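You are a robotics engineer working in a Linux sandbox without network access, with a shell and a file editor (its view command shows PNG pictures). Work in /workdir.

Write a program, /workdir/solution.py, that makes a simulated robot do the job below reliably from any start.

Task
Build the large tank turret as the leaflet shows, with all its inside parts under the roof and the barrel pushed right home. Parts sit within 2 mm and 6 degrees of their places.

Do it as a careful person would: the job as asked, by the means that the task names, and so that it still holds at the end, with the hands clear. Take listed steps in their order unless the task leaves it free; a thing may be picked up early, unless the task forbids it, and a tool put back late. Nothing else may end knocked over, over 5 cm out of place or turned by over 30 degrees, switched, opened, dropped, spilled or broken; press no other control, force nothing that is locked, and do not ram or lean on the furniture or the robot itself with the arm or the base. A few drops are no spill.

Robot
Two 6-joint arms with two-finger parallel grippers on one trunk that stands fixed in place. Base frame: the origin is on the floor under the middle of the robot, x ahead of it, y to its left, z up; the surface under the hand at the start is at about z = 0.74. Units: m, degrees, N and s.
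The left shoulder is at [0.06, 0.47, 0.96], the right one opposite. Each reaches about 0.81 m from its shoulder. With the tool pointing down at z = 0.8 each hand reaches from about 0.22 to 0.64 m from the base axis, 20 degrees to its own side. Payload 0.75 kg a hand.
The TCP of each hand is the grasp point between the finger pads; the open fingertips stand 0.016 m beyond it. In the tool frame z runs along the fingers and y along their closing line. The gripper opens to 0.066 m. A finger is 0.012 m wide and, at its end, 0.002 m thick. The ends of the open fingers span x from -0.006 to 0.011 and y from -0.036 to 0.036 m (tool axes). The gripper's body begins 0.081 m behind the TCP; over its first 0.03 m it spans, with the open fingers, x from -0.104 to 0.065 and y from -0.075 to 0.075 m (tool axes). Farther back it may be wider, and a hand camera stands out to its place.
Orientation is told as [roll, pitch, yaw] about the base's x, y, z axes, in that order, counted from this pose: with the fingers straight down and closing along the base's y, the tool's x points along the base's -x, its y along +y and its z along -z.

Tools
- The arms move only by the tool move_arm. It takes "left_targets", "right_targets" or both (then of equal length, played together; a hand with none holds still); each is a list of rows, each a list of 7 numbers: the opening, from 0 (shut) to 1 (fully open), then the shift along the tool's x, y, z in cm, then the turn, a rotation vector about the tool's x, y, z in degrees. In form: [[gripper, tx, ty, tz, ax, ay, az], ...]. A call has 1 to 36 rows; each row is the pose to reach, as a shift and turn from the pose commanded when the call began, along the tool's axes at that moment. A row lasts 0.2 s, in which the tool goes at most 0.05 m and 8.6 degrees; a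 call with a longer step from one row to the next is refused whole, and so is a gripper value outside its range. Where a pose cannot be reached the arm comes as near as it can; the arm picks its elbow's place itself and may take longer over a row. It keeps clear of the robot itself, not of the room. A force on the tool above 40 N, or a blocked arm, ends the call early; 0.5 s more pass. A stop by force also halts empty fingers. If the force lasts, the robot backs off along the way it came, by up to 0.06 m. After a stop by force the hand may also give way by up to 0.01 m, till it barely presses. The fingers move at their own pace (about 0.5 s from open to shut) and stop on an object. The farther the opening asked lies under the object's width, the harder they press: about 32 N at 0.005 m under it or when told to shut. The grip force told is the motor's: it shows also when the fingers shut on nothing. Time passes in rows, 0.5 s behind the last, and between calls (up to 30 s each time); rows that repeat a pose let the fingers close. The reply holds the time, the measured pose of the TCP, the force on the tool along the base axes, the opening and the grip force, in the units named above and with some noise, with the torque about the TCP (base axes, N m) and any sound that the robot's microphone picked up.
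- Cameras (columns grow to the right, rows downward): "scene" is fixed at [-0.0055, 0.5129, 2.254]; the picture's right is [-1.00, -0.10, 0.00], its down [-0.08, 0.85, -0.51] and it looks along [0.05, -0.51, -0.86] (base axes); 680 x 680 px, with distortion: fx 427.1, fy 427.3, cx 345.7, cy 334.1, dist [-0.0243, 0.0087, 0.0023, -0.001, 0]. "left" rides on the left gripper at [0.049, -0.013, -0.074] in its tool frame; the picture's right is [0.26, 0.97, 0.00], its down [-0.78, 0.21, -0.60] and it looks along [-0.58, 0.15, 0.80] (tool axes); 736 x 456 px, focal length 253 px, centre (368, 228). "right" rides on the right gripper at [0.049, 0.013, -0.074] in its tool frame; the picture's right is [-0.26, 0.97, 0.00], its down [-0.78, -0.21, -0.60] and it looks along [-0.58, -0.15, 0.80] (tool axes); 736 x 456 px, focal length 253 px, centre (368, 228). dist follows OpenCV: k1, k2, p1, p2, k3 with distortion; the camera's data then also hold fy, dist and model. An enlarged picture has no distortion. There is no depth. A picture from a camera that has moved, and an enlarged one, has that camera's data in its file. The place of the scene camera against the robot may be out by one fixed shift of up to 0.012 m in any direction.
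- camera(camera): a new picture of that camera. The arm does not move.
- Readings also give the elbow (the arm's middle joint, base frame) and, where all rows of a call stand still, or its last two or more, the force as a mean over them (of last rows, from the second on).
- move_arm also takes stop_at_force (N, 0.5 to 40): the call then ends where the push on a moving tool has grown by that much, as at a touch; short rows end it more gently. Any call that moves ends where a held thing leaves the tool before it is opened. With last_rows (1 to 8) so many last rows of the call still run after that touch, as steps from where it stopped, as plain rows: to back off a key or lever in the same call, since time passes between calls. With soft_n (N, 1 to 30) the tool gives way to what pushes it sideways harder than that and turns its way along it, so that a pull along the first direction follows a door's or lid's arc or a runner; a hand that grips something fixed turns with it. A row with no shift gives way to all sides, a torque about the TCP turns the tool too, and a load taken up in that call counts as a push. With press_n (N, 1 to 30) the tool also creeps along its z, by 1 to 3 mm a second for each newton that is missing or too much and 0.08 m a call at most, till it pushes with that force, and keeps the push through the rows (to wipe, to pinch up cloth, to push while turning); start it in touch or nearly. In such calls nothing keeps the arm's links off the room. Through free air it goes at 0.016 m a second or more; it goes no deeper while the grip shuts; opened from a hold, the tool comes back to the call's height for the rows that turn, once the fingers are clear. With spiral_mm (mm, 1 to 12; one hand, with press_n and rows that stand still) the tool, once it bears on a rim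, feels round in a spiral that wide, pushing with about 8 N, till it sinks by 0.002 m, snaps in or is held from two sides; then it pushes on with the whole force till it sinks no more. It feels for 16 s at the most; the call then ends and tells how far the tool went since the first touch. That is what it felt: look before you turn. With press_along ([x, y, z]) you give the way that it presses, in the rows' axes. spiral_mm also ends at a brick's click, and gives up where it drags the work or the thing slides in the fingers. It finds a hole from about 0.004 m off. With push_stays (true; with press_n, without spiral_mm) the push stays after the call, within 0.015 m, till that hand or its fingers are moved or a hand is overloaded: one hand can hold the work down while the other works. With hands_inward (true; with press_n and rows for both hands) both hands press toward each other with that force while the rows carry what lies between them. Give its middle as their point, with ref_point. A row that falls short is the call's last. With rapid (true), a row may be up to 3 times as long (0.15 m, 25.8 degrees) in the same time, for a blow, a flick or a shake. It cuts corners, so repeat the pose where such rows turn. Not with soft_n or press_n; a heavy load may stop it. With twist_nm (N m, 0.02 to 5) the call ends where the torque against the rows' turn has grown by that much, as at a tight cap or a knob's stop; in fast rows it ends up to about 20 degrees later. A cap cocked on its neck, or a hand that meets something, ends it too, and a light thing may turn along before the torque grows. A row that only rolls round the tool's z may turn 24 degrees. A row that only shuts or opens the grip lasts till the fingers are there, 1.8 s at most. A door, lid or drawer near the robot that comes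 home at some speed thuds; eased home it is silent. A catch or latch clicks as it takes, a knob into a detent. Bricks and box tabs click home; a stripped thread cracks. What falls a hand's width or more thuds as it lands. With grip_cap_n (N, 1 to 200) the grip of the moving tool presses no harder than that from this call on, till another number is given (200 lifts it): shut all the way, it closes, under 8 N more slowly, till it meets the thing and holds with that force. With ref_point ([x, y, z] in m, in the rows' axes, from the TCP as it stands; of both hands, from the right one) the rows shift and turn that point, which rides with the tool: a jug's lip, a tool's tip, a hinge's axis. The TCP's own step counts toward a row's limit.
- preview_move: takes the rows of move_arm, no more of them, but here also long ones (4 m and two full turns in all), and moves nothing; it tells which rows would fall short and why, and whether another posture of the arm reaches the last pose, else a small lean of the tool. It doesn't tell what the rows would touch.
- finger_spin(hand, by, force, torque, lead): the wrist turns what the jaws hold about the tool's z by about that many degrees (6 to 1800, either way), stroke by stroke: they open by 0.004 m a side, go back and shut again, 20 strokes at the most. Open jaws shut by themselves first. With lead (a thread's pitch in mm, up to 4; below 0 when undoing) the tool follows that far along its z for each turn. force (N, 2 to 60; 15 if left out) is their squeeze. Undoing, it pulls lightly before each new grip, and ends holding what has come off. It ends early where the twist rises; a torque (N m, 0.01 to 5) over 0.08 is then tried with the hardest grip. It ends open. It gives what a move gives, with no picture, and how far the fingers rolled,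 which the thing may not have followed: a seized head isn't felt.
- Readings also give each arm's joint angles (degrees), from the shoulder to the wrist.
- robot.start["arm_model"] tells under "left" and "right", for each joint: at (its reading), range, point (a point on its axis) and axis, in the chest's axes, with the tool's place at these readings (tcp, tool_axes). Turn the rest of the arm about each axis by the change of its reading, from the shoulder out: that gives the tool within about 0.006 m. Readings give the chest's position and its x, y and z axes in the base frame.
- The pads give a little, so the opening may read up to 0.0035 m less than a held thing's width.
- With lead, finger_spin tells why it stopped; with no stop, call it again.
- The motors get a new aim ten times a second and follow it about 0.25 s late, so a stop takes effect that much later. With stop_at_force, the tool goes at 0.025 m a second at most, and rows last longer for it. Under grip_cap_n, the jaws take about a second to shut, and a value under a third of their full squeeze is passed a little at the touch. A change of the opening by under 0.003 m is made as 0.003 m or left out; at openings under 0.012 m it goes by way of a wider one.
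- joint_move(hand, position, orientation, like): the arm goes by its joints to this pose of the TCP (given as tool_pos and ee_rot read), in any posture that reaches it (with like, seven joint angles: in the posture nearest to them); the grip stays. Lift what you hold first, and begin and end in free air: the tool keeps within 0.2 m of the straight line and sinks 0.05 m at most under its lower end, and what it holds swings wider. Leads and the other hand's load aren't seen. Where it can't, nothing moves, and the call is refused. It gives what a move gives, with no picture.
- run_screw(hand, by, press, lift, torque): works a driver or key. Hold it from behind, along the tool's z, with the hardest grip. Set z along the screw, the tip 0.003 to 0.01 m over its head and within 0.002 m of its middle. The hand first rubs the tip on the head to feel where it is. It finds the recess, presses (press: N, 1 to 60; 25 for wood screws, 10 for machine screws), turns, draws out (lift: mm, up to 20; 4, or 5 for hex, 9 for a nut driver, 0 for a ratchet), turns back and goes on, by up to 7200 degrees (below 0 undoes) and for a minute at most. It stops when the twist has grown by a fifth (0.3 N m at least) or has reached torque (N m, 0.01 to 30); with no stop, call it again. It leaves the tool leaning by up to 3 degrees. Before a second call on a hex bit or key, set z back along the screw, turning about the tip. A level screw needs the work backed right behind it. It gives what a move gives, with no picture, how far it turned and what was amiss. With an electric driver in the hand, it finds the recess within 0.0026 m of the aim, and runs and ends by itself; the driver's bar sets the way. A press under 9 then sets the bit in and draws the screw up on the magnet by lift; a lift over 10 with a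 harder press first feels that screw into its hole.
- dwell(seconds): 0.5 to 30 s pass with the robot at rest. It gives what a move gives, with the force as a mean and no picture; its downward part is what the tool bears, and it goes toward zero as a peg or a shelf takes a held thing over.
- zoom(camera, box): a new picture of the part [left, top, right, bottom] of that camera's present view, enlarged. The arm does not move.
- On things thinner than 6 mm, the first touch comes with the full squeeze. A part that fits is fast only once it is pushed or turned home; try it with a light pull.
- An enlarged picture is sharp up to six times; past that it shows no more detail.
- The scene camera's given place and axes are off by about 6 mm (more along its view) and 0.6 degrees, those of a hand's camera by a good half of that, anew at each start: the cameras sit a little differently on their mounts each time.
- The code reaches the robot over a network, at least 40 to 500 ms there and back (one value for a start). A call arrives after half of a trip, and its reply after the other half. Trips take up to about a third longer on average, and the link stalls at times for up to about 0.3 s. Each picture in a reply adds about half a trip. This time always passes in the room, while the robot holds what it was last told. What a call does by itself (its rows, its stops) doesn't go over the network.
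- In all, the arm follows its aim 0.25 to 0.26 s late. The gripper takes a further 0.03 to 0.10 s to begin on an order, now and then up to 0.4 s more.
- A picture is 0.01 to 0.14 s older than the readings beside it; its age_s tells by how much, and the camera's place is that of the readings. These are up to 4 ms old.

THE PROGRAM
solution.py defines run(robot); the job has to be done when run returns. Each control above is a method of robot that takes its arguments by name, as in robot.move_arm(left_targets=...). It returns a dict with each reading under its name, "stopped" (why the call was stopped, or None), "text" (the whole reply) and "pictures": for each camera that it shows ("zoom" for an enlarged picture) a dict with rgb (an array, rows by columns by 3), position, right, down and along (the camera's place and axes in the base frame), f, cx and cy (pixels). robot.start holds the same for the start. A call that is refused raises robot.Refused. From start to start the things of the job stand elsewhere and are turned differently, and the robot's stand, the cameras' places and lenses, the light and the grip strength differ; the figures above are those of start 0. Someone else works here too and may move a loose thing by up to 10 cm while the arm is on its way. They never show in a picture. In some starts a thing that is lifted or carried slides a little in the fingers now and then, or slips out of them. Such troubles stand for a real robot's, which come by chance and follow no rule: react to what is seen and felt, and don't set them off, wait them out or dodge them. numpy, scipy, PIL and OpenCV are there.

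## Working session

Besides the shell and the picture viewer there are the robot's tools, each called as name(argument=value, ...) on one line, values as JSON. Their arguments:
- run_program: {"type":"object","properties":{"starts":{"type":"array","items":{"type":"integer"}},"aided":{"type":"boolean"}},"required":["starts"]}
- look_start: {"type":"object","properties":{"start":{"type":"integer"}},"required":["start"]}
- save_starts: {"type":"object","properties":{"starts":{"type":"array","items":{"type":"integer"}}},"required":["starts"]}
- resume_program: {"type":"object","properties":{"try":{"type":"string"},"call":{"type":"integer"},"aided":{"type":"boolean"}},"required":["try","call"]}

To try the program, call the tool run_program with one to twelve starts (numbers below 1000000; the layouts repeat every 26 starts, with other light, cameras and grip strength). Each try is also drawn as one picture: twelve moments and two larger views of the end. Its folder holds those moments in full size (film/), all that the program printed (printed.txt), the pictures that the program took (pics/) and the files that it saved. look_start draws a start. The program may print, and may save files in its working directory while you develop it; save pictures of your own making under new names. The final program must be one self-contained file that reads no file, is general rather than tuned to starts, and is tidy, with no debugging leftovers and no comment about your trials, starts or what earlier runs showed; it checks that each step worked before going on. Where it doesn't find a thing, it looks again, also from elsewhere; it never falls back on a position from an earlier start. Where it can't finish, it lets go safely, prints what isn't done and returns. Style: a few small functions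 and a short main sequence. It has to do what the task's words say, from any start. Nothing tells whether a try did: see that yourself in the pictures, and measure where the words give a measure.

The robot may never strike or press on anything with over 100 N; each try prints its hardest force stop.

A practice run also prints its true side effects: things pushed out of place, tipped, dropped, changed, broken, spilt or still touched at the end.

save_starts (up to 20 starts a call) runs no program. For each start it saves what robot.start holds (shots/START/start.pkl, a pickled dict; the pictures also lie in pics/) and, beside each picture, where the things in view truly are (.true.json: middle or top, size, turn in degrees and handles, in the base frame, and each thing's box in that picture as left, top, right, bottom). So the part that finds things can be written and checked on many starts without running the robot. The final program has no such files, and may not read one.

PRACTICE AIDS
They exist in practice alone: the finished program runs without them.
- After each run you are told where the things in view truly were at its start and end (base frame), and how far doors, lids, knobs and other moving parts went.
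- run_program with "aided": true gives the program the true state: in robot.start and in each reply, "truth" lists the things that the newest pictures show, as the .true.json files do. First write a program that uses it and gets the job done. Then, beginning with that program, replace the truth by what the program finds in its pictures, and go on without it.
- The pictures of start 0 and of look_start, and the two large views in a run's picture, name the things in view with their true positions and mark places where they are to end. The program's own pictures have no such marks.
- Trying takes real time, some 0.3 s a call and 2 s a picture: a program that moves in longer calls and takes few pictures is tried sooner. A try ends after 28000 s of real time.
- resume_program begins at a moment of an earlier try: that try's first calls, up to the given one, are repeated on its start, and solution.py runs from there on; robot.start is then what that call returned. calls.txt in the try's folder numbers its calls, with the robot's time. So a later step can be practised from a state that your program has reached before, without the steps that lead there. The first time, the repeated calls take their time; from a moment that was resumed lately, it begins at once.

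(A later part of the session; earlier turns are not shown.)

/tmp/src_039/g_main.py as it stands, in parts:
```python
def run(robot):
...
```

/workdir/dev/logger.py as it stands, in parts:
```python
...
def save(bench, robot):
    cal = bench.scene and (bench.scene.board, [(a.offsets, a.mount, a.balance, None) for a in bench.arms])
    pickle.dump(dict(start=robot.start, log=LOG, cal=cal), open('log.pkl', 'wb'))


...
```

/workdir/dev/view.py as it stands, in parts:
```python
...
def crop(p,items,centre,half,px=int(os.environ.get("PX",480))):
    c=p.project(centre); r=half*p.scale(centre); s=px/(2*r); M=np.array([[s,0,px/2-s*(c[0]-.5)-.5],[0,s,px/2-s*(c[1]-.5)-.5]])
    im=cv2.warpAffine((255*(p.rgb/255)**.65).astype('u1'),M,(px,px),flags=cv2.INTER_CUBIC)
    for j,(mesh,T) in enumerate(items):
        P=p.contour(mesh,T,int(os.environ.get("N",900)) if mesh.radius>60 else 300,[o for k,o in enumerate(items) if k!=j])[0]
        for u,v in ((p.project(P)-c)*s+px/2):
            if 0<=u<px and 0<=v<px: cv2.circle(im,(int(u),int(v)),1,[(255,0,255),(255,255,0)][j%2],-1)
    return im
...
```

```bash
cd /workdir; sed -n 1131,1600p solution.py
```

```text
# ---------------------------------------------------------------- the work

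# Poses of the left hand (mirrored for the right) that show the table: x, y, z, heading, lean, roll.
# The first is also where a hand is parked.
SURVEY = [(260, 380, 970, 0, 0, 0), (400, 340, 970, 0, 12, 0), (480, 300, 970, -10, 26, 0), (460, 100, 970, 0, 25, 0),
          (290, 110, 970, -10, 0, 0), (400, 130, 900, -90, 5, -15), (400, 260, 900, 70, 0, 15)]
VARIANTS = [(0, 0, 0), (-15, 45, 20), (-25, -30, -20)]  # shifts and turns of these poses, for looking again
SEARCH_ORDER = ['roof', 'shell', 'barrel', 'cupola', 'wide hatch', 'mantlet', 'small hatch', 'breech', 'seat', 'rack',
                'radio']
BACKING = hand(-92.5, 0, 26, 0, 20) @ shift(1.4, 0, -FINGERTIP)
PADS = shift(3.5, 0, FINGERTIP - 7)  # in the tool frame, what a load swings about
SLANTS = (60, -10)  # headings, against the turret's, of slanting views from its side and from behind
OFFERS = [(0, 0), (0, 0), (1.5, 0), (-1.5, 0), (0, 1.5), (0, -1.5)]  # shifts at which a part is offered to its place
TWISTS = {SEAT: 4, CUPOLA: 4, SMALL_HATCH: 4, WIDE_HATCH: .7}  # to ease a part in; the wide hatch drags the cupola
# The least score of a fit that shows a part in its place.
SEEN = {RACK: .2, RADIO: .4, SEAT: .3, BREECH: .33, MANTLET: .4, ROOF: .27, SMALL_HATCH: .27, CUPOLA: .2,
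        WIDE_HATCH: .25, BARREL_ROOT: .33}
TRIES = 9


def survey_poses(arm):
    return [hand(*row) for row in np.multiply(SURVEY, [1, arm.sign, 1, arm.sign, 1, arm.sign])]


def backed(T, distance):
    """A tool pose drawn back upward, without sweeping the fingers sideways."""
    return shift(*distance * unit(Z - T[2, 1] * T[:3, 1])) @ T


class Bench:
    """Both arms at work in the scene."""

    def __init__(self, robot):
        self.arms, self.parts = [Arm(robot, side) for side in ('left', 'right')], kit()
        self.turret, self.reserved = self.parts[0], []
        self.scene = self.busy = self.last_grip = None
        self.last_seen, self.rounds = np.eye(4), 0

    def fly(self, arm, T):
        """Takes a hand, and its load, over all that is known to stand on the way."""
        if self.scene is None:
            return arm.travel(T)
        chart, points = self.scene.chart(arm.load), hand_points(arm.opening)
        load = apply(arm.held, arm.load.points) if arm.load else points[:0]
        droop = np.r_[0 * points, np.outer(norm(load, axis=1), -.3 * Z)]  # a load may hang down from the fingers

        def lifts(way):
            swept = apply_each(way, np.r_[points, load]) + droop
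            return np.maximum(chart.lift(swept, 14) + 15, self.scene.board[2, 3] + 45 - swept[..., 2].min(1))

        arm.travel(T, lifts)

    def park(self, arm):
        self.fly(arm, survey_poses(arm)[0])

    def use(self, arm):
        """Opens a hand for work, and parks the other one."""
        if self.busy not in (arm, None):
            self.park(self.busy)
        self.busy = arm
        arm.set_grip(FULL_OPEN)

    def survey(self):
        """Pictures of the whole table, taken from other places each time."""
        pictures, (ahead, aside, swing) = [], VARIANTS[self.rounds % len(VARIANTS)]
        self.rounds += 1
        for arm in self.arms:
            self.use(arm)
            for T in survey_poses(arm):
                self.fly(arm, shift(ahead, aside * arm.sign) @ T @ turn(Z, swing * arm.sign))
                pictures.append(arm.look())
        return pictures

    def begin(self):
        """Finds the board, and by it the errors of the arms and cameras, and then the parts."""
        for arm in self.arms:
            arm.jump(survey_poses(arm)[0])
        pictures = self.survey()
        self.scene = self.scene or Scene(calibrate(self.arms, pictures), self.parts)
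        self.search(pictures)

    def close_look(self, point, size):
        arm = min(self.arms, key=lambda a: norm(point - a.shoulder) - 30 * (a is self.busy))
        self.use(arm)
        self.fly(arm, arm.viewpoint(point, 220, [bearing(point - arm.shoulder)], range(0, 55, 5)))
        return arm.look(point, size)

    def slanting_look(self, point, heading):
        """A picture from the left hand of a point in the turret's frame."""
        left, point = self.arms[0], apply(self.turret.pose, point)
        headings = self.turret.heading(self.turret.pose) + heading + np.array([0, -15, 15, -30])
        left.set_grip(FULL_OPEN)
        self.fly(left, left.viewpoint(point, 300, headings, (35, 30, 25)))
        return left.look(point, 110)

    def search_under(self, part, pictures):
        """Looks for a part under the place where it left the fingers."""
        spot = np.r_[apply(part.fell_from, part.mesh.middle)[:2], self.scene.table + 40]
        T, score = self.scene.fallen(part, [self.close_look(spot, part.mesh.radius + 60)] + pictures, spot)
        if score > .28:
            part.pose = T

    def search(self, pictures):
        """Finds the parts whose place is not known: picks likely spots in the pictures and looks at each from near."""
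        for part in sorted(self.scene.parts, key=lambda p: SEARCH_ORDER.index(p.name)):
            tried = []
            if part.pose is None and part.fell_from is not None and part.mesh.radius > LARGE:
                self.search_under(part, pictures)
            while part.pose is None and len(tried) < 4:
                spot, heading = self.scene.likeliest(part, pictures, tried)
                views = [self.close_look(spot, part.mesh.radius + 25)] + pictures
                rivals = {p.name: p for p in self.scene.lost() if abs(p.mesh.radius - part.mesh.radius) < 20
                          and (GREEN in p.colours) == (GREEN in part.colours)}
                found = {p: self.scene.identify(p, views, spot, heading) for p in rivals.values()}
                winner = max(found, key=lambda p: found[p][1])
                if found[winner][1] > max(.34 - .04 * self.rounds, .22):
                    winner.pose = found[winner][0]
                else:
                    tried.append(spot)

    def pick(self, arm, part, k):
        """Looks at a part from just above and takes it with grip k, unless it lies otherwise than was planned for."""
        grip, width, planned = part.grips[k], part.widths[k], part.pose
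        self.use(arm)
        self.fly(arm, backed(planned @ grip, 48))
        middle = apply(planned, part.mesh.middle)
        picture = arm.look(middle, part.mesh.radius + 20)
        T, score = self.scene.refit(part, planned, [picture])
        if score < .45:
            found, better = self.scene.identify(part, [picture], middle, part.heading(planned))
            if better > score * (1.1 if found[2, :3] @ T[2, :3] > .7 else 1.45):  # it seldom topples by itself
                T, score = found, better
        part.pose = T if score > .22 else None
        if part.pose is None:
            raise Trouble(f'the {part.name} is no longer where it was')
        chart = self.scene.chart(part)
        barred = np.isinf(awkwardness(arm, part, T[None], chart)[0, k])
        if gap(planned, T, 20) > (5 if barred else 12):
            if barred:
                part.shun(k)
            return False
        openings = width + np.arange(16, SLACK - 1, -1)
        free = chart.lift(apply(T @ grip, hand_points(openings)), 2) < 0
        arm.set_grip(openings[np.argmax(free | (openings == openings[-1]))])
        for distance in (14, 0):
            arm.glide(backed(T @ grip, distance), 6, learn=distance > 0)
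            arm.settle(backed(T @ grip, distance), 1)
        arm.limit = FIRM if part.mesh in (SHELL, ROOF, BARREL, BREECH) else GENTLE
        arm.set_grip(0)
        miss = inv(T @ grip) @ arm.tool
        if not -4.5 < arm.opening - width < 3:
            raise Trouble(f'the fingers did not close on the {part.name}')
        arm.load, arm.held = part, inv(grip @ motion(np.r_[rotation_vector(miss) * Y, miss[:3, 3] * (X + Z)]))
        return True

    def sight(self, arm):
        """Takes a picture to see how the load sits in the hand."""
        part, picture = arm.load, arm.look()
        others = self.scene.near(picture.tool @ arm.held, part)
        T, score = fit(part.mesh, picture.tool @ arm.held, [picture], HELD, (2.5, 1.5, 1), others)
        for swing in (0, -16, 16, -32, 32) if part.mesh in (BREECH, MANTLET) and score < .5 else (0,):
            swung = picture.tool @ PADS @ turn(Y, swing) @ inv(PADS) @ arm.held
            slid, better = fit(part.mesh, swung, [picture], SLID, (7, 4, 2, 1), others)
            if better > score * (1.4 if swing else 1.2):
                T, score = slid, better
        if part.mesh is CUPOLA:
            T = turned_to_slots(T, picture)
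        if score < .1:
            raise Trouble(f'the {part.name} has slipped')
        arm.held = part.unspun(inv(picture.tool) @ T, arm.held)
        return picture

    def watch(self, picture, mesh, others=()):
        """Follows the turret, which stands loose on the board; returns whether the picture shows it."""
        def fitted(P):
            return fit(mesh, P, [picture], STANDING, (5, 2.5, 1.2), others, 1200)

        turret = self.turret
        start = self.scene.grounded(turret, turret.laid_flat(turret.pose))
        T, score = fitted(start)
        if score < .35:
            moved, _ = best(slide(mesh, start @ turn(Z, a), picture, lattice(24, 2), 1.5, others, 600)
                            for a in range(-12, 13, 2))
            T, score = best([(T, score), fitted(moved)])
        if score > .25:
            turret.pose = self.last_seen = T
        return score > .25

    def need_turret(self, picture, others=()):
        if not self.watch(picture, self.turret.mesh, others):
            self.turret.pose = None
            raise Trouble('the turret is no longer where it was')
        return True

    def sight_both(self, arm):
        """Sees how the load sits in the hand and where the turret stands, unless the roof hides it."""
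        picture = self.sight(arm)
        if arm.load.mesh is not ROOF:
            self.need_turret(picture, [(arm.load.mesh, picture.tool @ arm.held)])

    def sight_barrel(self, arm):
        """Sees with the other hand, from two sides, how the barrel stands to the turret."""
        turret, hand_mesh, pictures = self.turret, fingers(arm.opening), []
        for heading in SLANTS:
            picture = self.slanting_look(.8 * BORE[:3, 3], heading)
            self.need_turret(picture, [(BARREL, arm.tool @ arm.held), (hand_mesh, arm.tool)])
            pictures.append(picture.relative_to(turret.pose))
        tool = inv(turret.pose) @ arm.tool
        others = [(turret.mesh, np.eye(4)), (hand_mesh, tool)]
        T, score = best(fit(BARREL, tool @ turn(Y, a) @ arm.held, pictures, SLID, (7, 4, 2, 1.2), others)
                        for a in (0, -8, 8))
        if score < .2:
            raise Trouble('the barrel has slipped')
        arm.held = arm.load.unspun(inv(tool) @ T, arm.held)

    def release(self, arm):
        arm.load.pose, arm.load.fell_from, arm.load = arm.tool @ arm.held, None, None
        arm.set_grip(arm.opening + SLACK + 2.5)
        arm.glide(backed(arm.tool, 12), 3, learn=False)
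        arm.glide(backed(arm.tool, 40))

    def put_down(self, arm, T, wary=True):
        """Sets the load down. If wary, it looks at the load first, and keeps it when something lies underneath."""
        load, held = arm.load, arm.held
        self.fly(arm, shift(z=12) @ T @ inv(held))
        if wary:
            self.sight(arm)
        arm.glide(shift(z=4) @ T @ inv(arm.held), 4)
        arm.settle(shift(z=4) @ T @ inv(arm.held), 1)
        if arm.work_in(T @ inv(arm.held)) > 8 and wary:
            arm.held = held
            for part in self.scene.known()[1:]:
                if part is not load and norm((part.pose - T)[:2, 3]) < 120 + part.mesh.radius + load.mesh.radius:
                    part.pose = None
            raise Trouble(f'something lies where the {load.name} was to go')
        self.release(arm)

    def fetch(self, part, goals, fitters):
        """Moves a part by stopovers till a hand holds it in a grip that suits a goal; returns that arm and goal."""
        for _ in range(10):
            move = plan(self.scene, self.arms, part, goals, fitters, self.reserved)
            if not move:
                part.pose, part.leeway = None, part.leeway + 1
                raise Trouble(f'there seems to be no way to take the {part.name}')
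            arm, k, T, final = move
            self.last_grip = part, k
            if self.pick(arm, part, k):
                if not self.in_bore(arm):
                    arm.glide(shift(z=20) @ arm.tool, learn=False)
                    self.sight(arm)
                if final:
                    return arm, T
                self.put_down(arm, T)
        raise Trouble(f'the {part.name} does not come to lie well')

    def aim(self, arm, place, back):
        """The tool's pose with its load that far short of a place in the turret."""
        return self.turret.pose @ place @ shift(z=back) @ inv(arm.held)

    def insert(self, arm, place):
        """Brings the load over its place by sight and works it home."""
        part = arm.load
        high = max(part.sink + 12, 60 - place[2, 3])
        twist = TWISTS.get(part.mesh, min(2, 70 / part.mesh.radius))
        self.fly(arm, self.aim(arm, place, high))
        self.sight_both(arm)
        arm.settle(self.aim(arm, place, high), 1)
        for offset in OFFERS:
            offered = place @ shift(*offset)
            arm.glide(self.aim(arm, offered, part.sink + 3), 5)
            self.sight_both(arm)
            arm.settle(self.aim(arm, offered, part.sink + 2), .6, arm.held[:3, 3])
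            short = arm.work_in(self.aim(arm, offered, 0), twist)
            if short < 2.2:
                return self.release(arm)
        raise Trouble(f'the {part.name} does not go in')

    def back_up(self, arm):
        """Sets the fingertips of a hand against the turret's rear wall."""
        arm.set_grip(22)
        self.fly(arm, self.turret.pose @ shift(-8, 0, 45) @ BACKING)
        arm.glide(self.turret.pose @ shift(-6) @ BACKING, 6)
        arm.glide(self.turret.pose @ BACKING, 2)
        arm.settle(self.turret.pose @ BACKING, 1)

    def depth(self, arm, place):
        """How far the load still stands out of its place."""
        return (inv(self.turret.pose @ place) @ arm.tool @ arm.held)[2, 3]

    def shove(self, arm, other, place):
        """Pushes the barrel till it goes no deeper and the other hand gives way; returns how far it stays short."""
        rest, way = other.tool, -self.turret.pose[:3, 0]
        short, given, raised = self.depth(arm, place), 0, 0
        for back in np.arange(min(short, arm.load.sink) - 4, min(short, 0) - 28, -4):
            T = shift(z=-1.5 * (short < 6)) @ self.aim(arm, place, back)  # low at the end, to keep the mantlet down
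            if arm.spare(T) < 3.5:
                break
            arm.glide(shift(z=raised) @ T, 2, learn=False)
            if self.depth(arm, place) + given - back > 3:
                arm.wiggle(shift(z=raised) @ T, .7, down=short < 6)
            other.read(arm.reply)
            given = (other.tool - rest)[:3, 3] @ way
            was, short = short, self.depth(arm, place) + given
            raised = np.clip(raised + .6 * (T - arm.tool)[2, 3], 0, 4) * (short > 3)  # the arm sinks as it pushes
            if short - back > 13 and was - short < .6:
                break
        self.turret.pose = shift(*given * way) @ self.turret.pose
        arm.glide(arm.tool, learn=False)
        return short

    def push_home(self, arm, place):
        """Slides the barrel into the mantlet, against the left hand."""
        left, sink = self.arms[0], arm.load.sink
        if not self.in_bore(arm):
            self.fly(arm, self.aim(arm, place, sink + 15))
        for offset in OFFERS:
            offered = place @ shift(*offset)
            self.sight_barrel(arm)
            if not self.in_bore(arm):
                arm.glide(self.aim(arm, offered, sink + 6), 3)
                self.sight_barrel(arm)
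            self.back_up(left)
            for back in () if self.in_bore(arm) else (sink + 3, sink, sink - 3):
                arm.settle(self.aim(arm, offered, back), .7, apply(arm.held, -sink * Z), self.turret.pose[:3, 0])
            short = self.shove(arm, left, offered)
            left.glide(self.turret.pose @ shift(-8) @ BACKING, 3, learn=False)
            self.park(left)
            if short < 3:
                return self.release(arm)
            if not self.in_bore(arm):
                arm.glide(self.aim(arm, place, sink + 15), 3, learn=False)
        raise Trouble('the barrel does not go in')

    def in_bore(self, arm):
        """Whether a hand holds the barrel with its spigot in the mantlet, which it may have pushed along."""
        x, y, z = (inv(self.last_seen @ BORE) @ arm.tool @ arm.held)[:3, 3]
        return arm.load.mesh is BARREL and np.hypot(x, y) < 14 and -50 < z < 20

    def views_of(self, arm, part, place):
        """Pictures of a part in its place, one after the other; the large parts are seen better from a slant."""
        if part.mesh.radius > LARGE:
            self.use(self.arms[0])
            for heading in (85, 78) if part.mesh is BARREL else (60, 45):
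                yield self.slanting_look(.8 * place[:3, 3], heading)
        else:
            arm.set_grip(FULL_OPEN)
            yield arm.look()
            yield self.close_look(apply(self.turret.pose, place[:3, 3] / 2), 110)

    def seating(self, mesh, place, picture):
        """The pose and score of a mesh that should be in its place in the turret, and whether it sits there."""
        turret = self.turret
        base, _ = fit(turret.mesh, turret.pose, [picture], STANDING, (4, 2, 1.2), [(mesh, turret.pose @ place)], 1200)
        home, others = base @ place, [(turret.mesh, base)]
        T, score = fit(mesh, home, [picture], SEATED, (4, 2, 1.2), others)
        proud, better = fit(mesh, home @ shift(z=6), [picture], PROUD, (6, 4, 2, 1.2), others)
        if better > 1.15 * score:
            T, score = proud, better
        off, drift = inv(home) @ T, picture.drift(mesh, home, T)
        near = drift < 4 and bare_spigot(home, picture) < 1.3 if mesh is BARREL_ROOT else drift < 2.2  # barrels droop
        return T, score, near and score > SEEN[mesh] and off[2, 3] < 3.5 and abs(rotation_vector(off)[2]) < 5

    def check(self, arm, part, place):
        """Looks whether a part sits in its place, if need be twice, and then counts it to the turret."""
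        mesh, T, score = BARREL_ROOT if part.mesh is BARREL else part.mesh, None, 0
        whole = self.turret.mesh.joined(mesh, place)
        for picture in self.views_of(arm, part, place):
            if self.watch(picture, whole):
                T, score, sits = self.seating(mesh, place, picture)
                if sits:
                    self.turret.mesh = whole
                    return self.scene.parts.remove(part)
        T, score = best([(T, score), self.scene.refit(part, part.pose, [picture])])
        part.pose = T if score > .24 else None
        raise Trouble(f'the {part.name} is not in its place')

    def build_in(self, part):
        """Fetches a part, fits it and looks whether it sits."""
        self.find_lost()
        if part.mesh is ROOF:  # it hides the turret, which therefore is looked at beforehand
            if self.scene.on_turret(part, part.pose):
                self.put_down(*self.fetch(part, None, self.arms))
            self.need_turret(self.close_look(self.turret.pose[:3, 3], 110))
        goals = self.turret.pose @ part.places
        arm, T = self.fetch(part, goals, self.arms[1:] if part.mesh is BARREL else self.arms[:1])
        place = inv(self.turret.pose) @ T
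        (self.push_home if part.mesh is BARREL else self.insert)(arm, place)
        self.check(arm, part, place)

    def set_up_shell(self):
        """Takes the shell out of its cradle, to where the hands reach into it."""
        self.find_lost()
        site = choose_site(self.scene, self.arms)
        self.reserved = [(SITE, site)]
        for part in in_the_way(self.scene, self.arms, site):
            self.put_down(*self.fetch(part, None, self.arms))
        self.put_down(*self.fetch(self.turret, site[None], self.arms))

    def let_go(self):
        """Puts back what a hand still holds, and parks both arms."""
        for arm in self.arms:
            if arm.load:
                arm.set_grip(0)
                if arm.opening < 2:
                    arm.load.pose, arm.load.fell_from, arm.load = None, arm.tool @ arm.held, None
                elif self.in_bore(arm):
                    self.release(arm)
            if arm.grip == 0 and not arm.load:
                arm.set_grip(arm.opening + SLACK)
            self.park(arm)
            arm.jump(survey_poses(arm)[0])
            if arm.load:
                self.put_down(arm, arm.load.pose, wary=False)
                self.park(arm)
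        self.busy = None

    def find_lost(self):
        """Searches again for the parts whose place is not known."""
        if self.scene.lost():
            self.search(self.survey())
        if self.scene.lost():
            raise Trouble('not found: ' + ', '.join(part.name for part in self.scene.lost()))

    def persist(self, step, *parts):
        """Does a step; after trouble, lets go and tries again, by and by with other grips."""
        for attempt in range(TRIES):
            try:
                if attempt:
                    self.let_go()
                return step(*parts)
            except Trouble as trouble:
                print(trouble)
                if attempt and self.last_grip:
                    self.last_grip[0].shun(self.last_grip[1])
        raise Trouble('giving up')


def run(robot):
    bench = Bench(robot)
    to_do = bench.parts[1:]
    with contextlib.suppress(Trouble):
        bench.persist(bench.begin)
        bench.persist(bench.set_up_shell)
        while to_do:
            bench.persist(bench.build_in, to_do[0])
            to_do.pop(0)
    with contextlib.suppress(Trouble):
        bench.persist(bench.let_go)
    print('not built in: ' + ', '.join(part.name for part in to_do) if to_do else 'the turret is built')
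```

run_program(starts=[200,201,202,203,204,205,206,207,208,209])

```text
start 200: the program ran to its end; ended at 1352 s after 616 calls; force stops 0; side effects: none; picture: runs/047_start200/film.png
truly, at the start (base frame, m): model breech middle [0.461, 0.392, 0.766], turned -120.0 degrees; model radio middle [0.324, 0.294, 0.758], turned -42.0 degrees; stowage rack middle [0.447, 0.219, 0.763], turned 155.0 degrees; round turret seat middle [0.322, 0.014, 0.753], turned 116.0 degrees; round turret seat middle [0.523, -0.089, 0.761], turned 13.0 degrees; turret roof middle [0.599, 0.311, 0.76], turned 172.0 degrees; turret cupola middle [0.534, -0.29, 0.759], turned -17.0 degrees; wide cupola hatch middle [0.462, -0.345, 0.758], turned -127.0 degrees; small roof hatch middle [0.355, -0.414, 0.75], turned -63.0 degrees; turret mantlet middle [0.423, 0.024, 0.763], turned -64.0 degrees; model barrel middle [0.39, -0.186, 0.754], turned -38.0 degrees; turret project board middle [0.485, 0.0, 0.752], turned -90.0 degrees; large turret shell middle [0.54, 0.049, 0.773], turned -90.0 degrees
truly, at the end (base frame, m): turret roof middle [0.392, 0.206, 0.804], turned -111.0 degrees; turret cupola middle [0.417, 0.198, 0.81], turned -113.0 degrees; wide cupola hatch middle [0.417, 0.198, 0.825], turned -45.0 degrees; small roof hatch middle [0.364, 0.21, 0.808], turned 72.0 degrees; turret mantlet middle [0.354, 0.103, 0.775], turned -111.0 degrees; model barrel middle [0.315, 0.001, 0.769], turned -111.0 degrees; large turret shell middle [0.39, 0.202, 0.773], turned -111.0 degrees
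the cupola is no longer where it was
the turret is built

start 201: the program ran to its end; ended at 1303 s after 614 calls; force stops 0; side effects: none; picture: runs/047_start201/film.png
truly, at the start (base frame, m): model breech middle [0.525, 0.317, 0.766], turned -164.0 degrees; model radio middle [0.399, 0.359, 0.761], turned 140.0 degrees; stowage rack middle [0.37, 0.222, 0.759], turned 4.0 degrees; round turret seat middle [0.466, 0.27, 0.761], turned -5.0 degrees; round turret seat middle [0.44, 0.091, 0.761], turned -65.0 degrees; turret roof middle [0.662, 0.453, 0.758], turned -25.0 degrees; turret cupola middle [0.526, -0.31, 0.756], turned 98.0 degrees; wide cupola hatch middle [0.474, -0.23, 0.758], turned -44.0 degrees; small roof hatch middle [0.547, -0.118, 0.757], turned -56.0 degrees; turret mantlet middle [0.587, -0.036, 0.763], turned -28.0 degrees; model barrel middle [0.347, -0.021, 0.746], turned -103.0 degrees; turret project board middle [0.535, 0.1, 0.752], turned -90.0 degrees; large turret shell middle [0.59, 0.149, 0.773], turned -90.0 degrees
truly, at the end (base frame, m): turret roof middle [0.454, 0.229, 0.804], turned -118.0 degrees; turret cupola middle [0.478, 0.218, 0.81], turned 62.0 degrees; wide cupola hatch middle [0.478, 0.218, 0.825], turned -88.0 degrees; small roof hatch middle [0.426, 0.237, 0.808], turned -116.0 degrees; turret mantlet middle [0.401, 0.132, 0.775], turned -118.0 degrees; model barrel middle [0.349, 0.036, 0.769], turned -119.0 degrees; large turret shell middle [0.451, 0.225, 0.773], turned -118.0 degrees
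the turret is built

start 202: the program ran to its end; ended at 1477 s after 658 calls; force stops 0; side effects: none; picture: runs/047_start202/film.png
truly, at the start (base frame, m): model breech middle [0.344, 0.175, 0.766], turned -3.0 degrees; model radio middle [0.32, 0.311, 0.758], turned 29.0 degrees; stowage rack middle [0.428, -0.025, 0.763], turned -123.0 degrees; round turret seat middle [0.414, 0.328, 0.761], turned -7.0 degrees; round turret seat middle [0.58, -0.159, 0.761], turned -95.0 degrees; turret roof middle [0.564, 0.296, 0.76], turned 65.0 degrees; turret cupola middle [0.455, -0.368, 0.759], turned -55.0 degrees; wide cupola hatch middle [0.539, -0.326, 0.758], turned 74.0 degrees; small roof hatch middle [0.327, -0.218, 0.754], turned -105.0 degrees; turret mantlet middle [0.446, -0.153, 0.763], turned -88.0 degrees; model barrel middle [0.373, -0.213, 0.764], turned -90.0 degrees; turret project board middle [0.485, -0.05, 0.752], turned -90.0 degrees; large turret shell middle [0.54, -0.001, 0.773], turned -90.0 degrees
truly, at the end (base frame, m): turret roof middle [0.398, 0.208, 0.804], turned -108.0 degrees; turret cupola middle [0.424, 0.202, 0.81], turned 11.0 degrees; wide cupola hatch middle [0.424, 0.202, 0.825], turned 151.0 degrees; small roof hatch middle [0.37, 0.211, 0.808], turned 72.0 degrees; turret mantlet middle [0.365, 0.103, 0.775], turned -108.0 degrees; model barrel middle [0.33, -0.001, 0.769], turned -108.0 degrees; large turret shell middle [0.397, 0.203, 0.773], turned -108.0 degrees
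the turret is built

start 203: the program ran to its end; ended at 1316 s after 572 calls; force stops 0; side effects: none; picture: runs/047_start203/film.png
truly, at the start (base frame, m): model breech middle [0.313, 0.28, 0.766], turned 45.0 degrees; model radio middle [0.349, 0.339, 0.761], turned 5.0 degrees; stowage rack middle [0.366, -0.008, 0.763], turned -95.0 degrees; round turret seat middle [0.398, 0.379, 0.761], turned -126.0 degrees; round turret seat middle [0.291, -0.076, 0.761], turned -84.0 degrees; turret roof middle [0.526, 0.346, 0.76], turned -72.0 degrees; turret cupola middle [0.475, -0.232, 0.759], turned -98.0 degrees; wide cupola hatch middle [0.448, -0.373, 0.758], turned -178.0 degrees; small roof hatch middle [0.276, -0.233, 0.754], turned 143.0 degrees; turret mantlet middle [0.473, -0.114, 0.763], turned 3.0 degrees; model barrel middle [0.323, -0.163, 0.764], turned -90.0 degrees; large turret shell middle [0.49, 0.049, 0.773], turned -90.0 degrees; turret project board middle [0.435, 0.0, 0.752], turned -90.0 degrees; turret leaflet middle [0.721, 0.003, 0.873], turned -86.0 degrees
truly, at the end (base frame, m): turret roof middle [0.393, 0.208, 0.804], turned -110.0 degrees; turret cupola middle [0.419, 0.201, 0.81], turned -110.0 degrees; wide cupola hatch middle [0.419, 0.201, 0.825], turned -178.0 degrees; small roof hatch middle [0.365, 0.212, 0.808], turned -108.0 degrees; turret mantlet middle [0.356, 0.104, 0.775], turned -110.0 degrees; model barrel middle [0.319, 0.001, 0.769], turned -110.0 degrees; large turret shell middle [0.391, 0.203, 0.773], turned -110.0 degrees; duster middle [0.531, -0.662, 0.756], its own corners [[0.473, -0.726, 0.741], [0.433, -0.654, 0.743], [0.617, -0.644, 0.741], [0.597, -0.731,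 0.741]], 27% lying open
the turret is built

start 204: the program ran to its end; ended at 1678 s after 735 calls; force stops 0; side effects: none; picture: runs/047_start204/film.png
truly, at the start (base frame, m): model breech middle [0.686, 0.232, 0.751], turned 69.0 degrees; model radio middle [0.336, 0.296, 0.761], turned -9.0 degrees; stowage rack middle [0.448, 0.146, 0.763], turned -131.0 degrees; round turret seat middle [0.448, -0.109, 0.761], turned -89.0 degrees; round turret seat middle [0.325, 0.12, 0.753], turned -165.0 degrees; turret roof middle [0.478, 0.329, 0.76], turned 52.0 degrees; turret cupola middle [0.519, -0.362, 0.759], turned 48.0 degrees; wide cupola hatch middle [0.491, -0.272, 0.758], turned -167.0 degrees; small roof hatch middle [0.581, -0.166, 0.757], turned 13.0 degrees; turret mantlet middle [0.499, -0.174, 0.763], turned 37.0 degrees; model barrel middle [0.396, -0.16, 0.754], turned -92.0 degrees; turret project board middle [0.485, -0.05, 0.752], turned -90.0 degrees; large turret shell middle [0.54, -0.001, 0.773], turned -90.0 degrees
truly, at the end (base frame, m): turret roof middle [0.388, 0.156, 0.804], turned -109.0 degrees; turret cupola middle [0.414, 0.148, 0.81], turned 70.0 degrees; wide cupola hatch middle [0.414, 0.148, 0.825], turned 173.0 degrees; small roof hatch middle [0.36, 0.16, 0.808], turned -110.0 degrees; turret mantlet middle [0.352, 0.052, 0.775], turned -109.0 degrees; model barrel middle [0.316, -0.051, 0.769], turned -109.0 degrees; large turret shell middle [0.387, 0.152, 0.773], turned -109.0 degrees
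the fingers did not close on the seat
the turret is built

start 205: the program ran to its end; ended at 1342 s after 626 calls; force stops 0; side effects: none; picture: runs/047_start205/film.png
truly, at the start (base frame, m): model breech middle [0.36, 0.285, 0.766], turned 87.0 degrees; model radio middle [0.32, 0.15, 0.757], turned -5.0 degrees; stowage rack middle [0.347, 0.07, 0.763], turned 0.0 degrees; round turret seat middle [0.577, -0.177, 0.761], turned -37.0 degrees; round turret seat middle [0.441, -0.007, 0.761], turned -10.0 degrees; turret roof middle [0.51, 0.272, 0.76], turned -69.0 degrees; turret cupola middle [0.551, -0.307, 0.759], turned -146.0 degrees; wide cupola hatch middle [0.469, -0.445, 0.758], turned -77.0 degrees; small roof hatch middle [0.327, -0.364, 0.754], turned 46.0 degrees; turret mantlet middle [0.428, -0.071, 0.763], turned 101.0 degrees; model barrel middle [0.373, -0.213, 0.764], turned -90.0 degrees; large turret shell middle [0.54, -0.001, 0.773], turned -90.0 degrees; turret project board middle [0.485, -0.05, 0.752], turned -90.0 degrees; turret leaflet middle [0.788, 0.076, 0.873], turned -97.0 degrees
truly, at the end (base frame, m): turret roof middle [0.399, 0.151, 0.804], turned -111.0 degrees; turret cupola middle [0.424, 0.143, 0.81], turned 128.0 degrees; wide cupola hatch middle [0.423, 0.143, 0.825], turned -125.0 degrees; small roof hatch middle [0.371, 0.155, 0.808], turned -111.0 degrees; turret mantlet middle [0.36, 0.048, 0.775], turned -111.0 degrees; model barrel middle [0.321, -0.054, 0.769], turned -111.0 degrees; large turret shell middle [0.397, 0.146, 0.773], turned -111.0 degrees
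the turret is built

start 206: the program ran to its end; ended at 1518 s after 648 calls; force stops 0; side effects: none; picture: runs/047_start206/film.png
truly, at the start (base frame, m): model breech middle [0.312, 0.155, 0.758], turned 93.0 degrees; model radio middle [0.375, 0.161, 0.761], turned -19.0 degrees; stowage rack middle [0.425, 0.27, 0.763], turned -154.0 degrees; round turret seat middle [0.535, -0.087, 0.761], turned -109.0 degrees; turret roof middle [0.552, 0.255, 0.76], turned 2.0 degrees; turret cupola middle [0.458, -0.418, 0.755], turned 178.0 degrees; wide cupola hatch middle [0.472, -0.283, 0.758], turned -178.0 degrees; small roof hatch middle [0.344, -0.384, 0.757], turned 126.0 degrees; turret mantlet middle [0.535, -0.218, 0.763], turned 170.0 degrees; model barrel middle [0.373, -0.163, 0.764], turned -90.0 degrees; turret project board middle [0.485, 0.0, 0.752], turned -90.0 degrees; large turret shell middle [0.54, 0.049, 0.773], turned -90.0 degrees
truly, at the end (base frame, m): turret roof middle [0.392, 0.217, 0.804], turned -101.0 degrees; turret cupola middle [0.419, 0.214, 0.81], turned -101.0 degrees; wide cupola hatch middle [0.418, 0.214, 0.825], turned 105.0 degrees; small roof hatch middle [0.364, 0.216, 0.808], turned -101.0 degrees; turret mantlet middle [0.372, 0.109, 0.775], turned -101.0 degrees; model barrel middle [0.351, 0.002, 0.768], turned -101.0 degrees; large turret shell middle [0.391, 0.213, 0.773], turned -101.0 degrees
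the turret is built

start 207: the program ran to its end; ended at 1507 s after 665 calls; force stops 0; side effects: none; picture: runs/047_start207/film.png
truly, at the start (base frame, m): model breech middle [0.278, 0.308, 0.766], turned 11.0 degrees; model radio middle [0.293, 0.094, 0.761], turned 4.0 degrees; stowage rack middle [0.506, -0.158, 0.763], turned -121.0 degrees; round turret seat middle [0.262, 0.228, 0.75], turned -89.0 degrees; round turret seat middle [0.364, 0.087, 0.761], turned 51.0 degrees; turret roof middle [0.47, 0.397, 0.76], turned -114.0 degrees; turret cupola middle [0.401, -0.32, 0.759], turned 123.0 degrees; wide cupola hatch middle [0.366, -0.209, 0.758], turned -179.0 degrees; small roof hatch middle [0.277, -0.3, 0.754], turned 116.0 degrees; turret mantlet middle [0.412, -0.122, 0.763], turned -176.0 degrees; model barrel middle [0.323, -0.113, 0.764], turned -90.0 degrees; turret project board middle [0.435, 0.05, 0.752], turned -90.0 degrees; large turret shell middle [0.49, 0.099, 0.773], turned -90.0 degrees; turret leaflet middle [0.752, 0.086, 0.873], turned -103.0 degrees
truly, at the end (base frame, m): turret roof middle [0.369, 0.216, 0.804], turned -90.0 degrees; turret cupola middle [0.396, 0.218, 0.81], turned -90.0 degrees; wide cupola hatch middle [0.396, 0.218, 0.825], turned 90.0 degrees; small roof hatch middle [0.341, 0.21, 0.808], turned 89.0 degrees; turret mantlet middle [0.369, 0.106, 0.775], turned -91.0 degrees; model barrel middle [0.367, -0.003, 0.768], turned -91.0 degrees; large turret shell middle [0.369, 0.211, 0.773], turned -91.0 degrees; duster middle [0.531, -0.612, 0.756], its own corners [[0.473, -0.676, 0.741], [0.433, -0.604, 0.743], [0.618, -0.593, 0.741], [0.597, -0.681, 0.741]],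 27% lying open; turret project board middle [0.435, 0.05, 0.752], turned -90.0 degrees
the turret is built

start 208: the program ran to its end; ended at 1676 s after 742 calls; force stops 0; side effects: none; picture: runs/047_start208/film.png
truly, at the start (base frame, m): model breech middle [0.432, 0.294, 0.766], turned 38.0 degrees; model radio middle [0.469, 0.157, 0.761], turned -105.0 degrees; stowage rack middle [0.399, -0.046, 0.763], turned 83.0 degrees; round turret seat middle [0.592, -0.178, 0.761], turned -22.0 degrees; round turret seat middle [0.443, 0.225, 0.761], turned -149.0 degrees; turret roof middle [0.642, 0.264, 0.76], turned -13.0 degrees; turret cupola middle [0.568, -0.307, 0.759], turned 61.0 degrees; wide cupola hatch middle [0.489, -0.314, 0.758], turned -170.0 degrees; small roof hatch middle [0.6, -0.226, 0.757], turned -170.0 degrees; turret mantlet middle [0.529, -0.148, 0.763], turned -112.0 degrees; model barrel middle [0.423, -0.213, 0.764], turned -90.0 degrees; turret project board middle [0.535, -0.05, 0.752], turned -90.0 degrees; large turret shell middle [0.59, -0.001, 0.773], turned -90.0 degrees
truly, at the end (base frame, m): turret roof middle [0.439, 0.209, 0.804], turned -119.0 degrees; turret cupola middle [0.463, 0.197, 0.81], turned 121.0 degrees; wide cupola hatch middle [0.463, 0.197, 0.825], turned -102.0 degrees; small roof hatch middle [0.412, 0.217, 0.808], turned 63.0 degrees; turret mantlet middle [0.385, 0.112, 0.775], turned -119.0 degrees; model barrel middle [0.332, 0.016, 0.769], turned -119.0 degrees; large turret shell middle [0.436, 0.204, 0.773], turned -119.0 degrees
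the seat is no longer where it was
the turret is built

start 209: the program ran to its end; ended at 1518 s after 620 calls; force stops 0; side effects: none; picture: runs/047_start209/film.png
truly, at the start (base frame, m): model breech middle [0.287, 0.314, 0.766], turned 128.0 degrees; model radio middle [0.372, 0.21, 0.761], turned 46.0 degrees; stowage rack middle [0.299, 0.017, 0.763], turned 178.0 degrees; round turret seat middle [0.378, 0.394, 0.761], turned 68.0 degrees; round turret seat middle [0.515, -0.096, 0.761], turned 160.0 degrees; turret roof middle [0.522, 0.336, 0.76], turned -17.0 degrees; turret cupola middle [0.457, -0.25, 0.759], turned 149.0 degrees; wide cupola hatch middle [0.427, -0.394, 0.758], turned 14.0 degrees; small roof hatch middle [0.276, -0.35, 0.754], turned 9.0 degrees; turret mantlet middle [0.261, -0.238, 0.755], turned 169.0 degrees; model barrel middle [0.323, -0.163, 0.764], turned -90.0 degrees; large turret shell middle [0.49, 0.049, 0.773], turned -90.0 degrees; turret project board middle [0.435, 0.0, 0.752], turned -90.0 degrees; turret leaflet middle [0.704, -0.018, 0.873], turned -89.0 degrees
truly, at the end (base frame, m): turret roof middle [0.386, 0.215, 0.804], turned -101.0 degrees; turret cupola middle [0.412, 0.211, 0.81], turned -158.0 degrees; wide cupola hatch middle [0.412, 0.211, 0.825], turned 133.0 degrees; small roof hatch middle [0.358, 0.214, 0.808], turned 80.0 degrees; turret mantlet middle [0.365, 0.107, 0.775], turned -101.0 degrees; model barrel middle [0.343, 0.0, 0.769], turned -102.0 degrees; large turret shell middle [0.385, 0.21, 0.773], turned -101.0 degrees; duster middle [0.531, -0.662, 0.756], its own corners [[0.473, -0.726, 0.741], [0.433, -0.654, 0.743], [0.618, -0.643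, 0.741], [0.597, -0.731, 0.741]], 27% lying open
the turret is built
```

```bash
cd /workdir; ls runs/047_start200 runs/047_start200/film; ls runs/047_start200/pics | head -8; ls runs/047_start200/pics | wc -l; grep -n "zoom\|camera" runs/047_start200/calls.txt | sed -n 55,85p | cut -c1-160; cat dev/multi.py | head -40
```

```text
runs/047_start200:
calls.txt
film
film.png
pics
printed.txt
solution.py

runs/047_start200/film:
00_0s.png
01_39s.png
02_81s.png
03_126s.png
04_223s.png
05_319s.png
06_447s.png
07_617s.png
08_856s.png
09_1003s.png
10_1176s.png
11_1352s.png
000_left.json
000_left.png
000_right.json
000_right.png
000_scene.json
000_scene.png
005_left.json
005_left.png
248
247:247 591.9 s camera
249:249 600.1 s zoom
256:256 611.3 s camera
260:260 618.6 s camera
263:263 623.7 s camera
275:275 643.0 s camera
279:279 658.1 s zoom
292:292 682.9 s camera
297:297 698.6 s camera
307:307 724.9 s zoom
313:313 734.5 s camera
317:317 742.4 s camera
320:320 746.3 s camera
333:333 766.6 s camera
335:335 771.3 s zoom
337:337 777.5 s zoom
343:343 787.4 s camera
347:347 795.9 s camera
349:349 797.8 s camera
364:364 827.2 s zoom
368:368 837.3 s zoom
375:375 848.9 s camera
379:379 858.1 s camera
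388:388 882.1 s zoom
395:395 893.7 s camera
399:399 903.8 s camera
401:401 905.6 s camera
409:409 917.9 s camera
413:413 931.0 s zoom
419:419 942.5 s camera
421:421 945.5 s camera
"multi.py half run:idx,idx ... : one sheet from several runs"
import sys,os,subprocess,numpy as np
from PIL import Image
ims=[]; px=int(os.environ.get('PX',480))
for a in sys.argv[2:]:
    r,idx=a.split(':'); idx=idx.split(',')
    subprocess.run([sys.executable,'view.py','../runs/'+r.replace('_','_start'),sys.argv[1],*idx]); im=np.array(Image.open('../pics/sheet.png')); cols=im.shape[1]//px
    ims+=[im[k//cols*px:(k//cols+1)*px,k%cols*px:(k%cols+1)*px] for k in range(len(idx))]
cols=min(1500//px,len(ims)); ims+=[0*ims[0]]*(-len(ims)%cols)
Image.fromarray(np.vstack([np.hstack(ims[k:k+cols]) for k in range(0,len(ims),cols)])).save('../pics/sheet.png')
```

View /workdir/runs/047_start204/film.png

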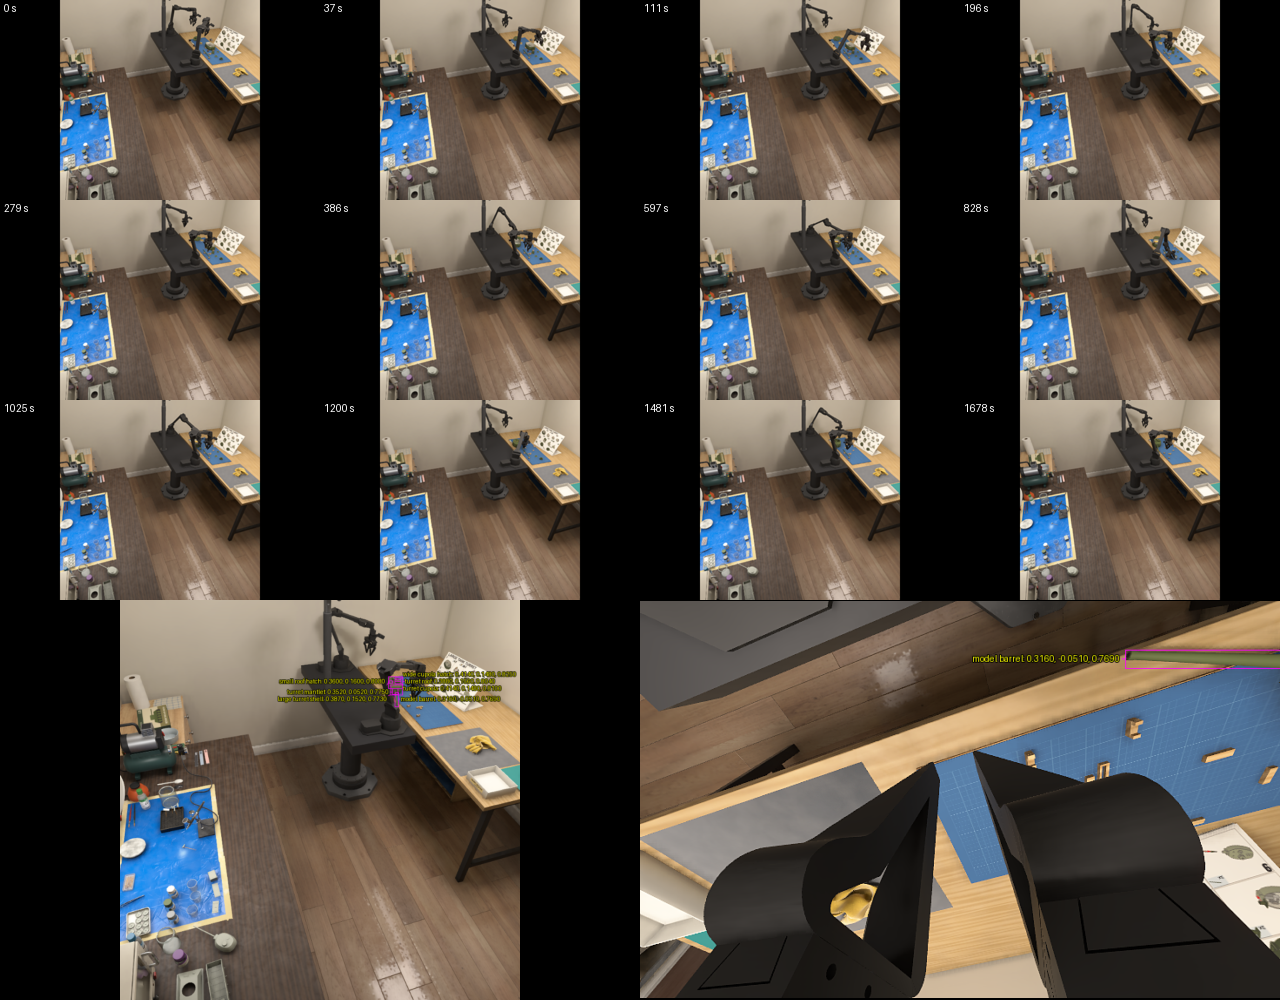

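```bash
cd /workdir; ls runs/047_start200/pics | grep png | tr '\n' ' '; cat runs/047_start200/pics/335_*.json | head -c 700; sed -n 330,342p runs/047_start200/calls.txt
```

```text
000_left.png 000_right.png 000_scene.png 005_left.png 007_left.png 009_left.png 012_left.png 014_left.png 017_left.png 020_left.png 024_right.png 026_right.png 028_right.png 031_right.png 033_right.png 036_right.png 039_right.png 044_zoom.png 047_zoom.png 051_zoom.png 056_zoom.png 060_zoom.png 063_zoom.png 065_zoom.png 069_zoom.png 073_zoom.png 076_zoom.png 080_zoom.png 083_zoom.png 086_zoom.png 092_left.png 097_left.png 111_zoom.png 117_left.png 122_left.png 136_zoom.png 142_left.png 147_left.png 150_left.png 167_left.png 170_zoom.png 179_left.png 185_left.png 188_left.png 203_left.png 205_zoom.png 213_left.png 217_left.png 221_left.png 234_left.png 238_zoom.png 247_right.png 251_right.png 261_zoom.png 268_left.png 271_left.png 274_left.png 286_left.png 288_zoom.png 295_left.png 300_left.png 303_left.png 315_left.png 320_zoom.png 333_right.png 339_right.png 349_zoom.png 356_left.png 360_left.png 363_left.png 376_left.png 379_zoom.png 381_zoom.png 387_left.png 391_left.png 393_left.png 409_zoom.png 413_zoom.png 420_right.png 425_right.png 434_zoom.png 441_left.png 446_left.png 448_left.png 456_left.png 460_zoom.png 466_left.png 468_left.png 470_left.png 473_left.png 475_left.png 477_left.png 479_left.png 482_right.png 484_right.png 486_right.png 488_right.png 490_right.png 492_right.png 494_right.png 496_zoom.png 498_zoom.png 506_right.png 510_right.png 521_zoom.png 532_left.png 537_left.png 540_left.png 549_left.png 554_zoom.png 562_right.png 566_right.png 576_zoom.png 585_left.png 589_left.png 592_left.png 602_left.png 606_zoom.png 613_right.png 619_zoom.png 621_zoom.png 624_zoom.png 626_zoom.png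 666_zoom.png 330 762.8 s move_arm
331 764.8 s move_arm
332 766.6 s move_arm
333 766.6 s camera
334 771.2 s move_arm
335 771.3 s zoom
336 777.4 s move_arm
337 777.5 s zoom
338 779.4 s move_arm
339 782.0 s move_arm
340 783.8 s move_arm
341 785.5 s move_arm
342 787.3 s move_armcat: 'runs/047_start200/pics/335_*.json': No such file or directory
```

```bash
cd /workdir; cat > dev/preroof.py <<'E'
"preroof.py run... : the program's look into the shell before the roof goes on"
import sys,os,glob,numpy as np
from PIL import Image,ImageDraw
ims=[]
for r in sys.argv[1:]:
    f=sorted(glob.glob(r+'/pics/*.png'),key=lambda s:int(os.path.basename(s).split('_')[0]))
    z=['zoom' in s for s in f]
    ks=[k for k in range(45,len(f)-2) if z[k] and z[k+1] and not z[k-1] and not z[k+2]]
    print(r,[os.path.basename(f[k]) for k in ks])
    im=Image.open(f[ks[0]]).convert('RGB'); w,h=im.size
    im=im.crop(((w-h)//2,0,(w+h)//2,h)).resize((480,480),Image.LANCZOS)
    ImageDraw.Draw(im).text((4,4),r[-8:]+' '+os.path.basename(f[ks[0]]),fill=(255,255,0)); ims.append(np.array(im))
for n in range(0,len(ims),6):
    s=ims[n:n+6]; s+=[0*s[0]]*(-len(s)%3)
    Image.fromarray(np.vstack([np.hstack(s[k:k+3]) for k in range(0,len(s),3)])).save(f'/workdir/pics/preroof{n//6}.png')
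E
python3 dev/preroof.py runs/047_*
```

```text
runs/047_start200 ['379_zoom.png', '409_zoom.png', '496_zoom.png']
runs/047_start201 ['386_zoom.png', '425_zoom.png']
runs/047_start202 ['392_zoom.png', '430_zoom.png']
runs/047_start203 ['343_zoom.png', '380_zoom.png']
runs/047_start204 ['515_zoom.png', '549_zoom.png']
runs/047_start205 ['401_zoom.png', '439_zoom.png']
runs/047_start206 ['431_zoom.png', '465_zoom.png']
runs/047_start207 ['444_zoom.png', '477_zoom.png']
runs/047_start208 ['126_zoom.png', '359_zoom.png', '537_zoom.png', '569_zoom.png']
runs/047_start209 ['382_zoom.png']
```

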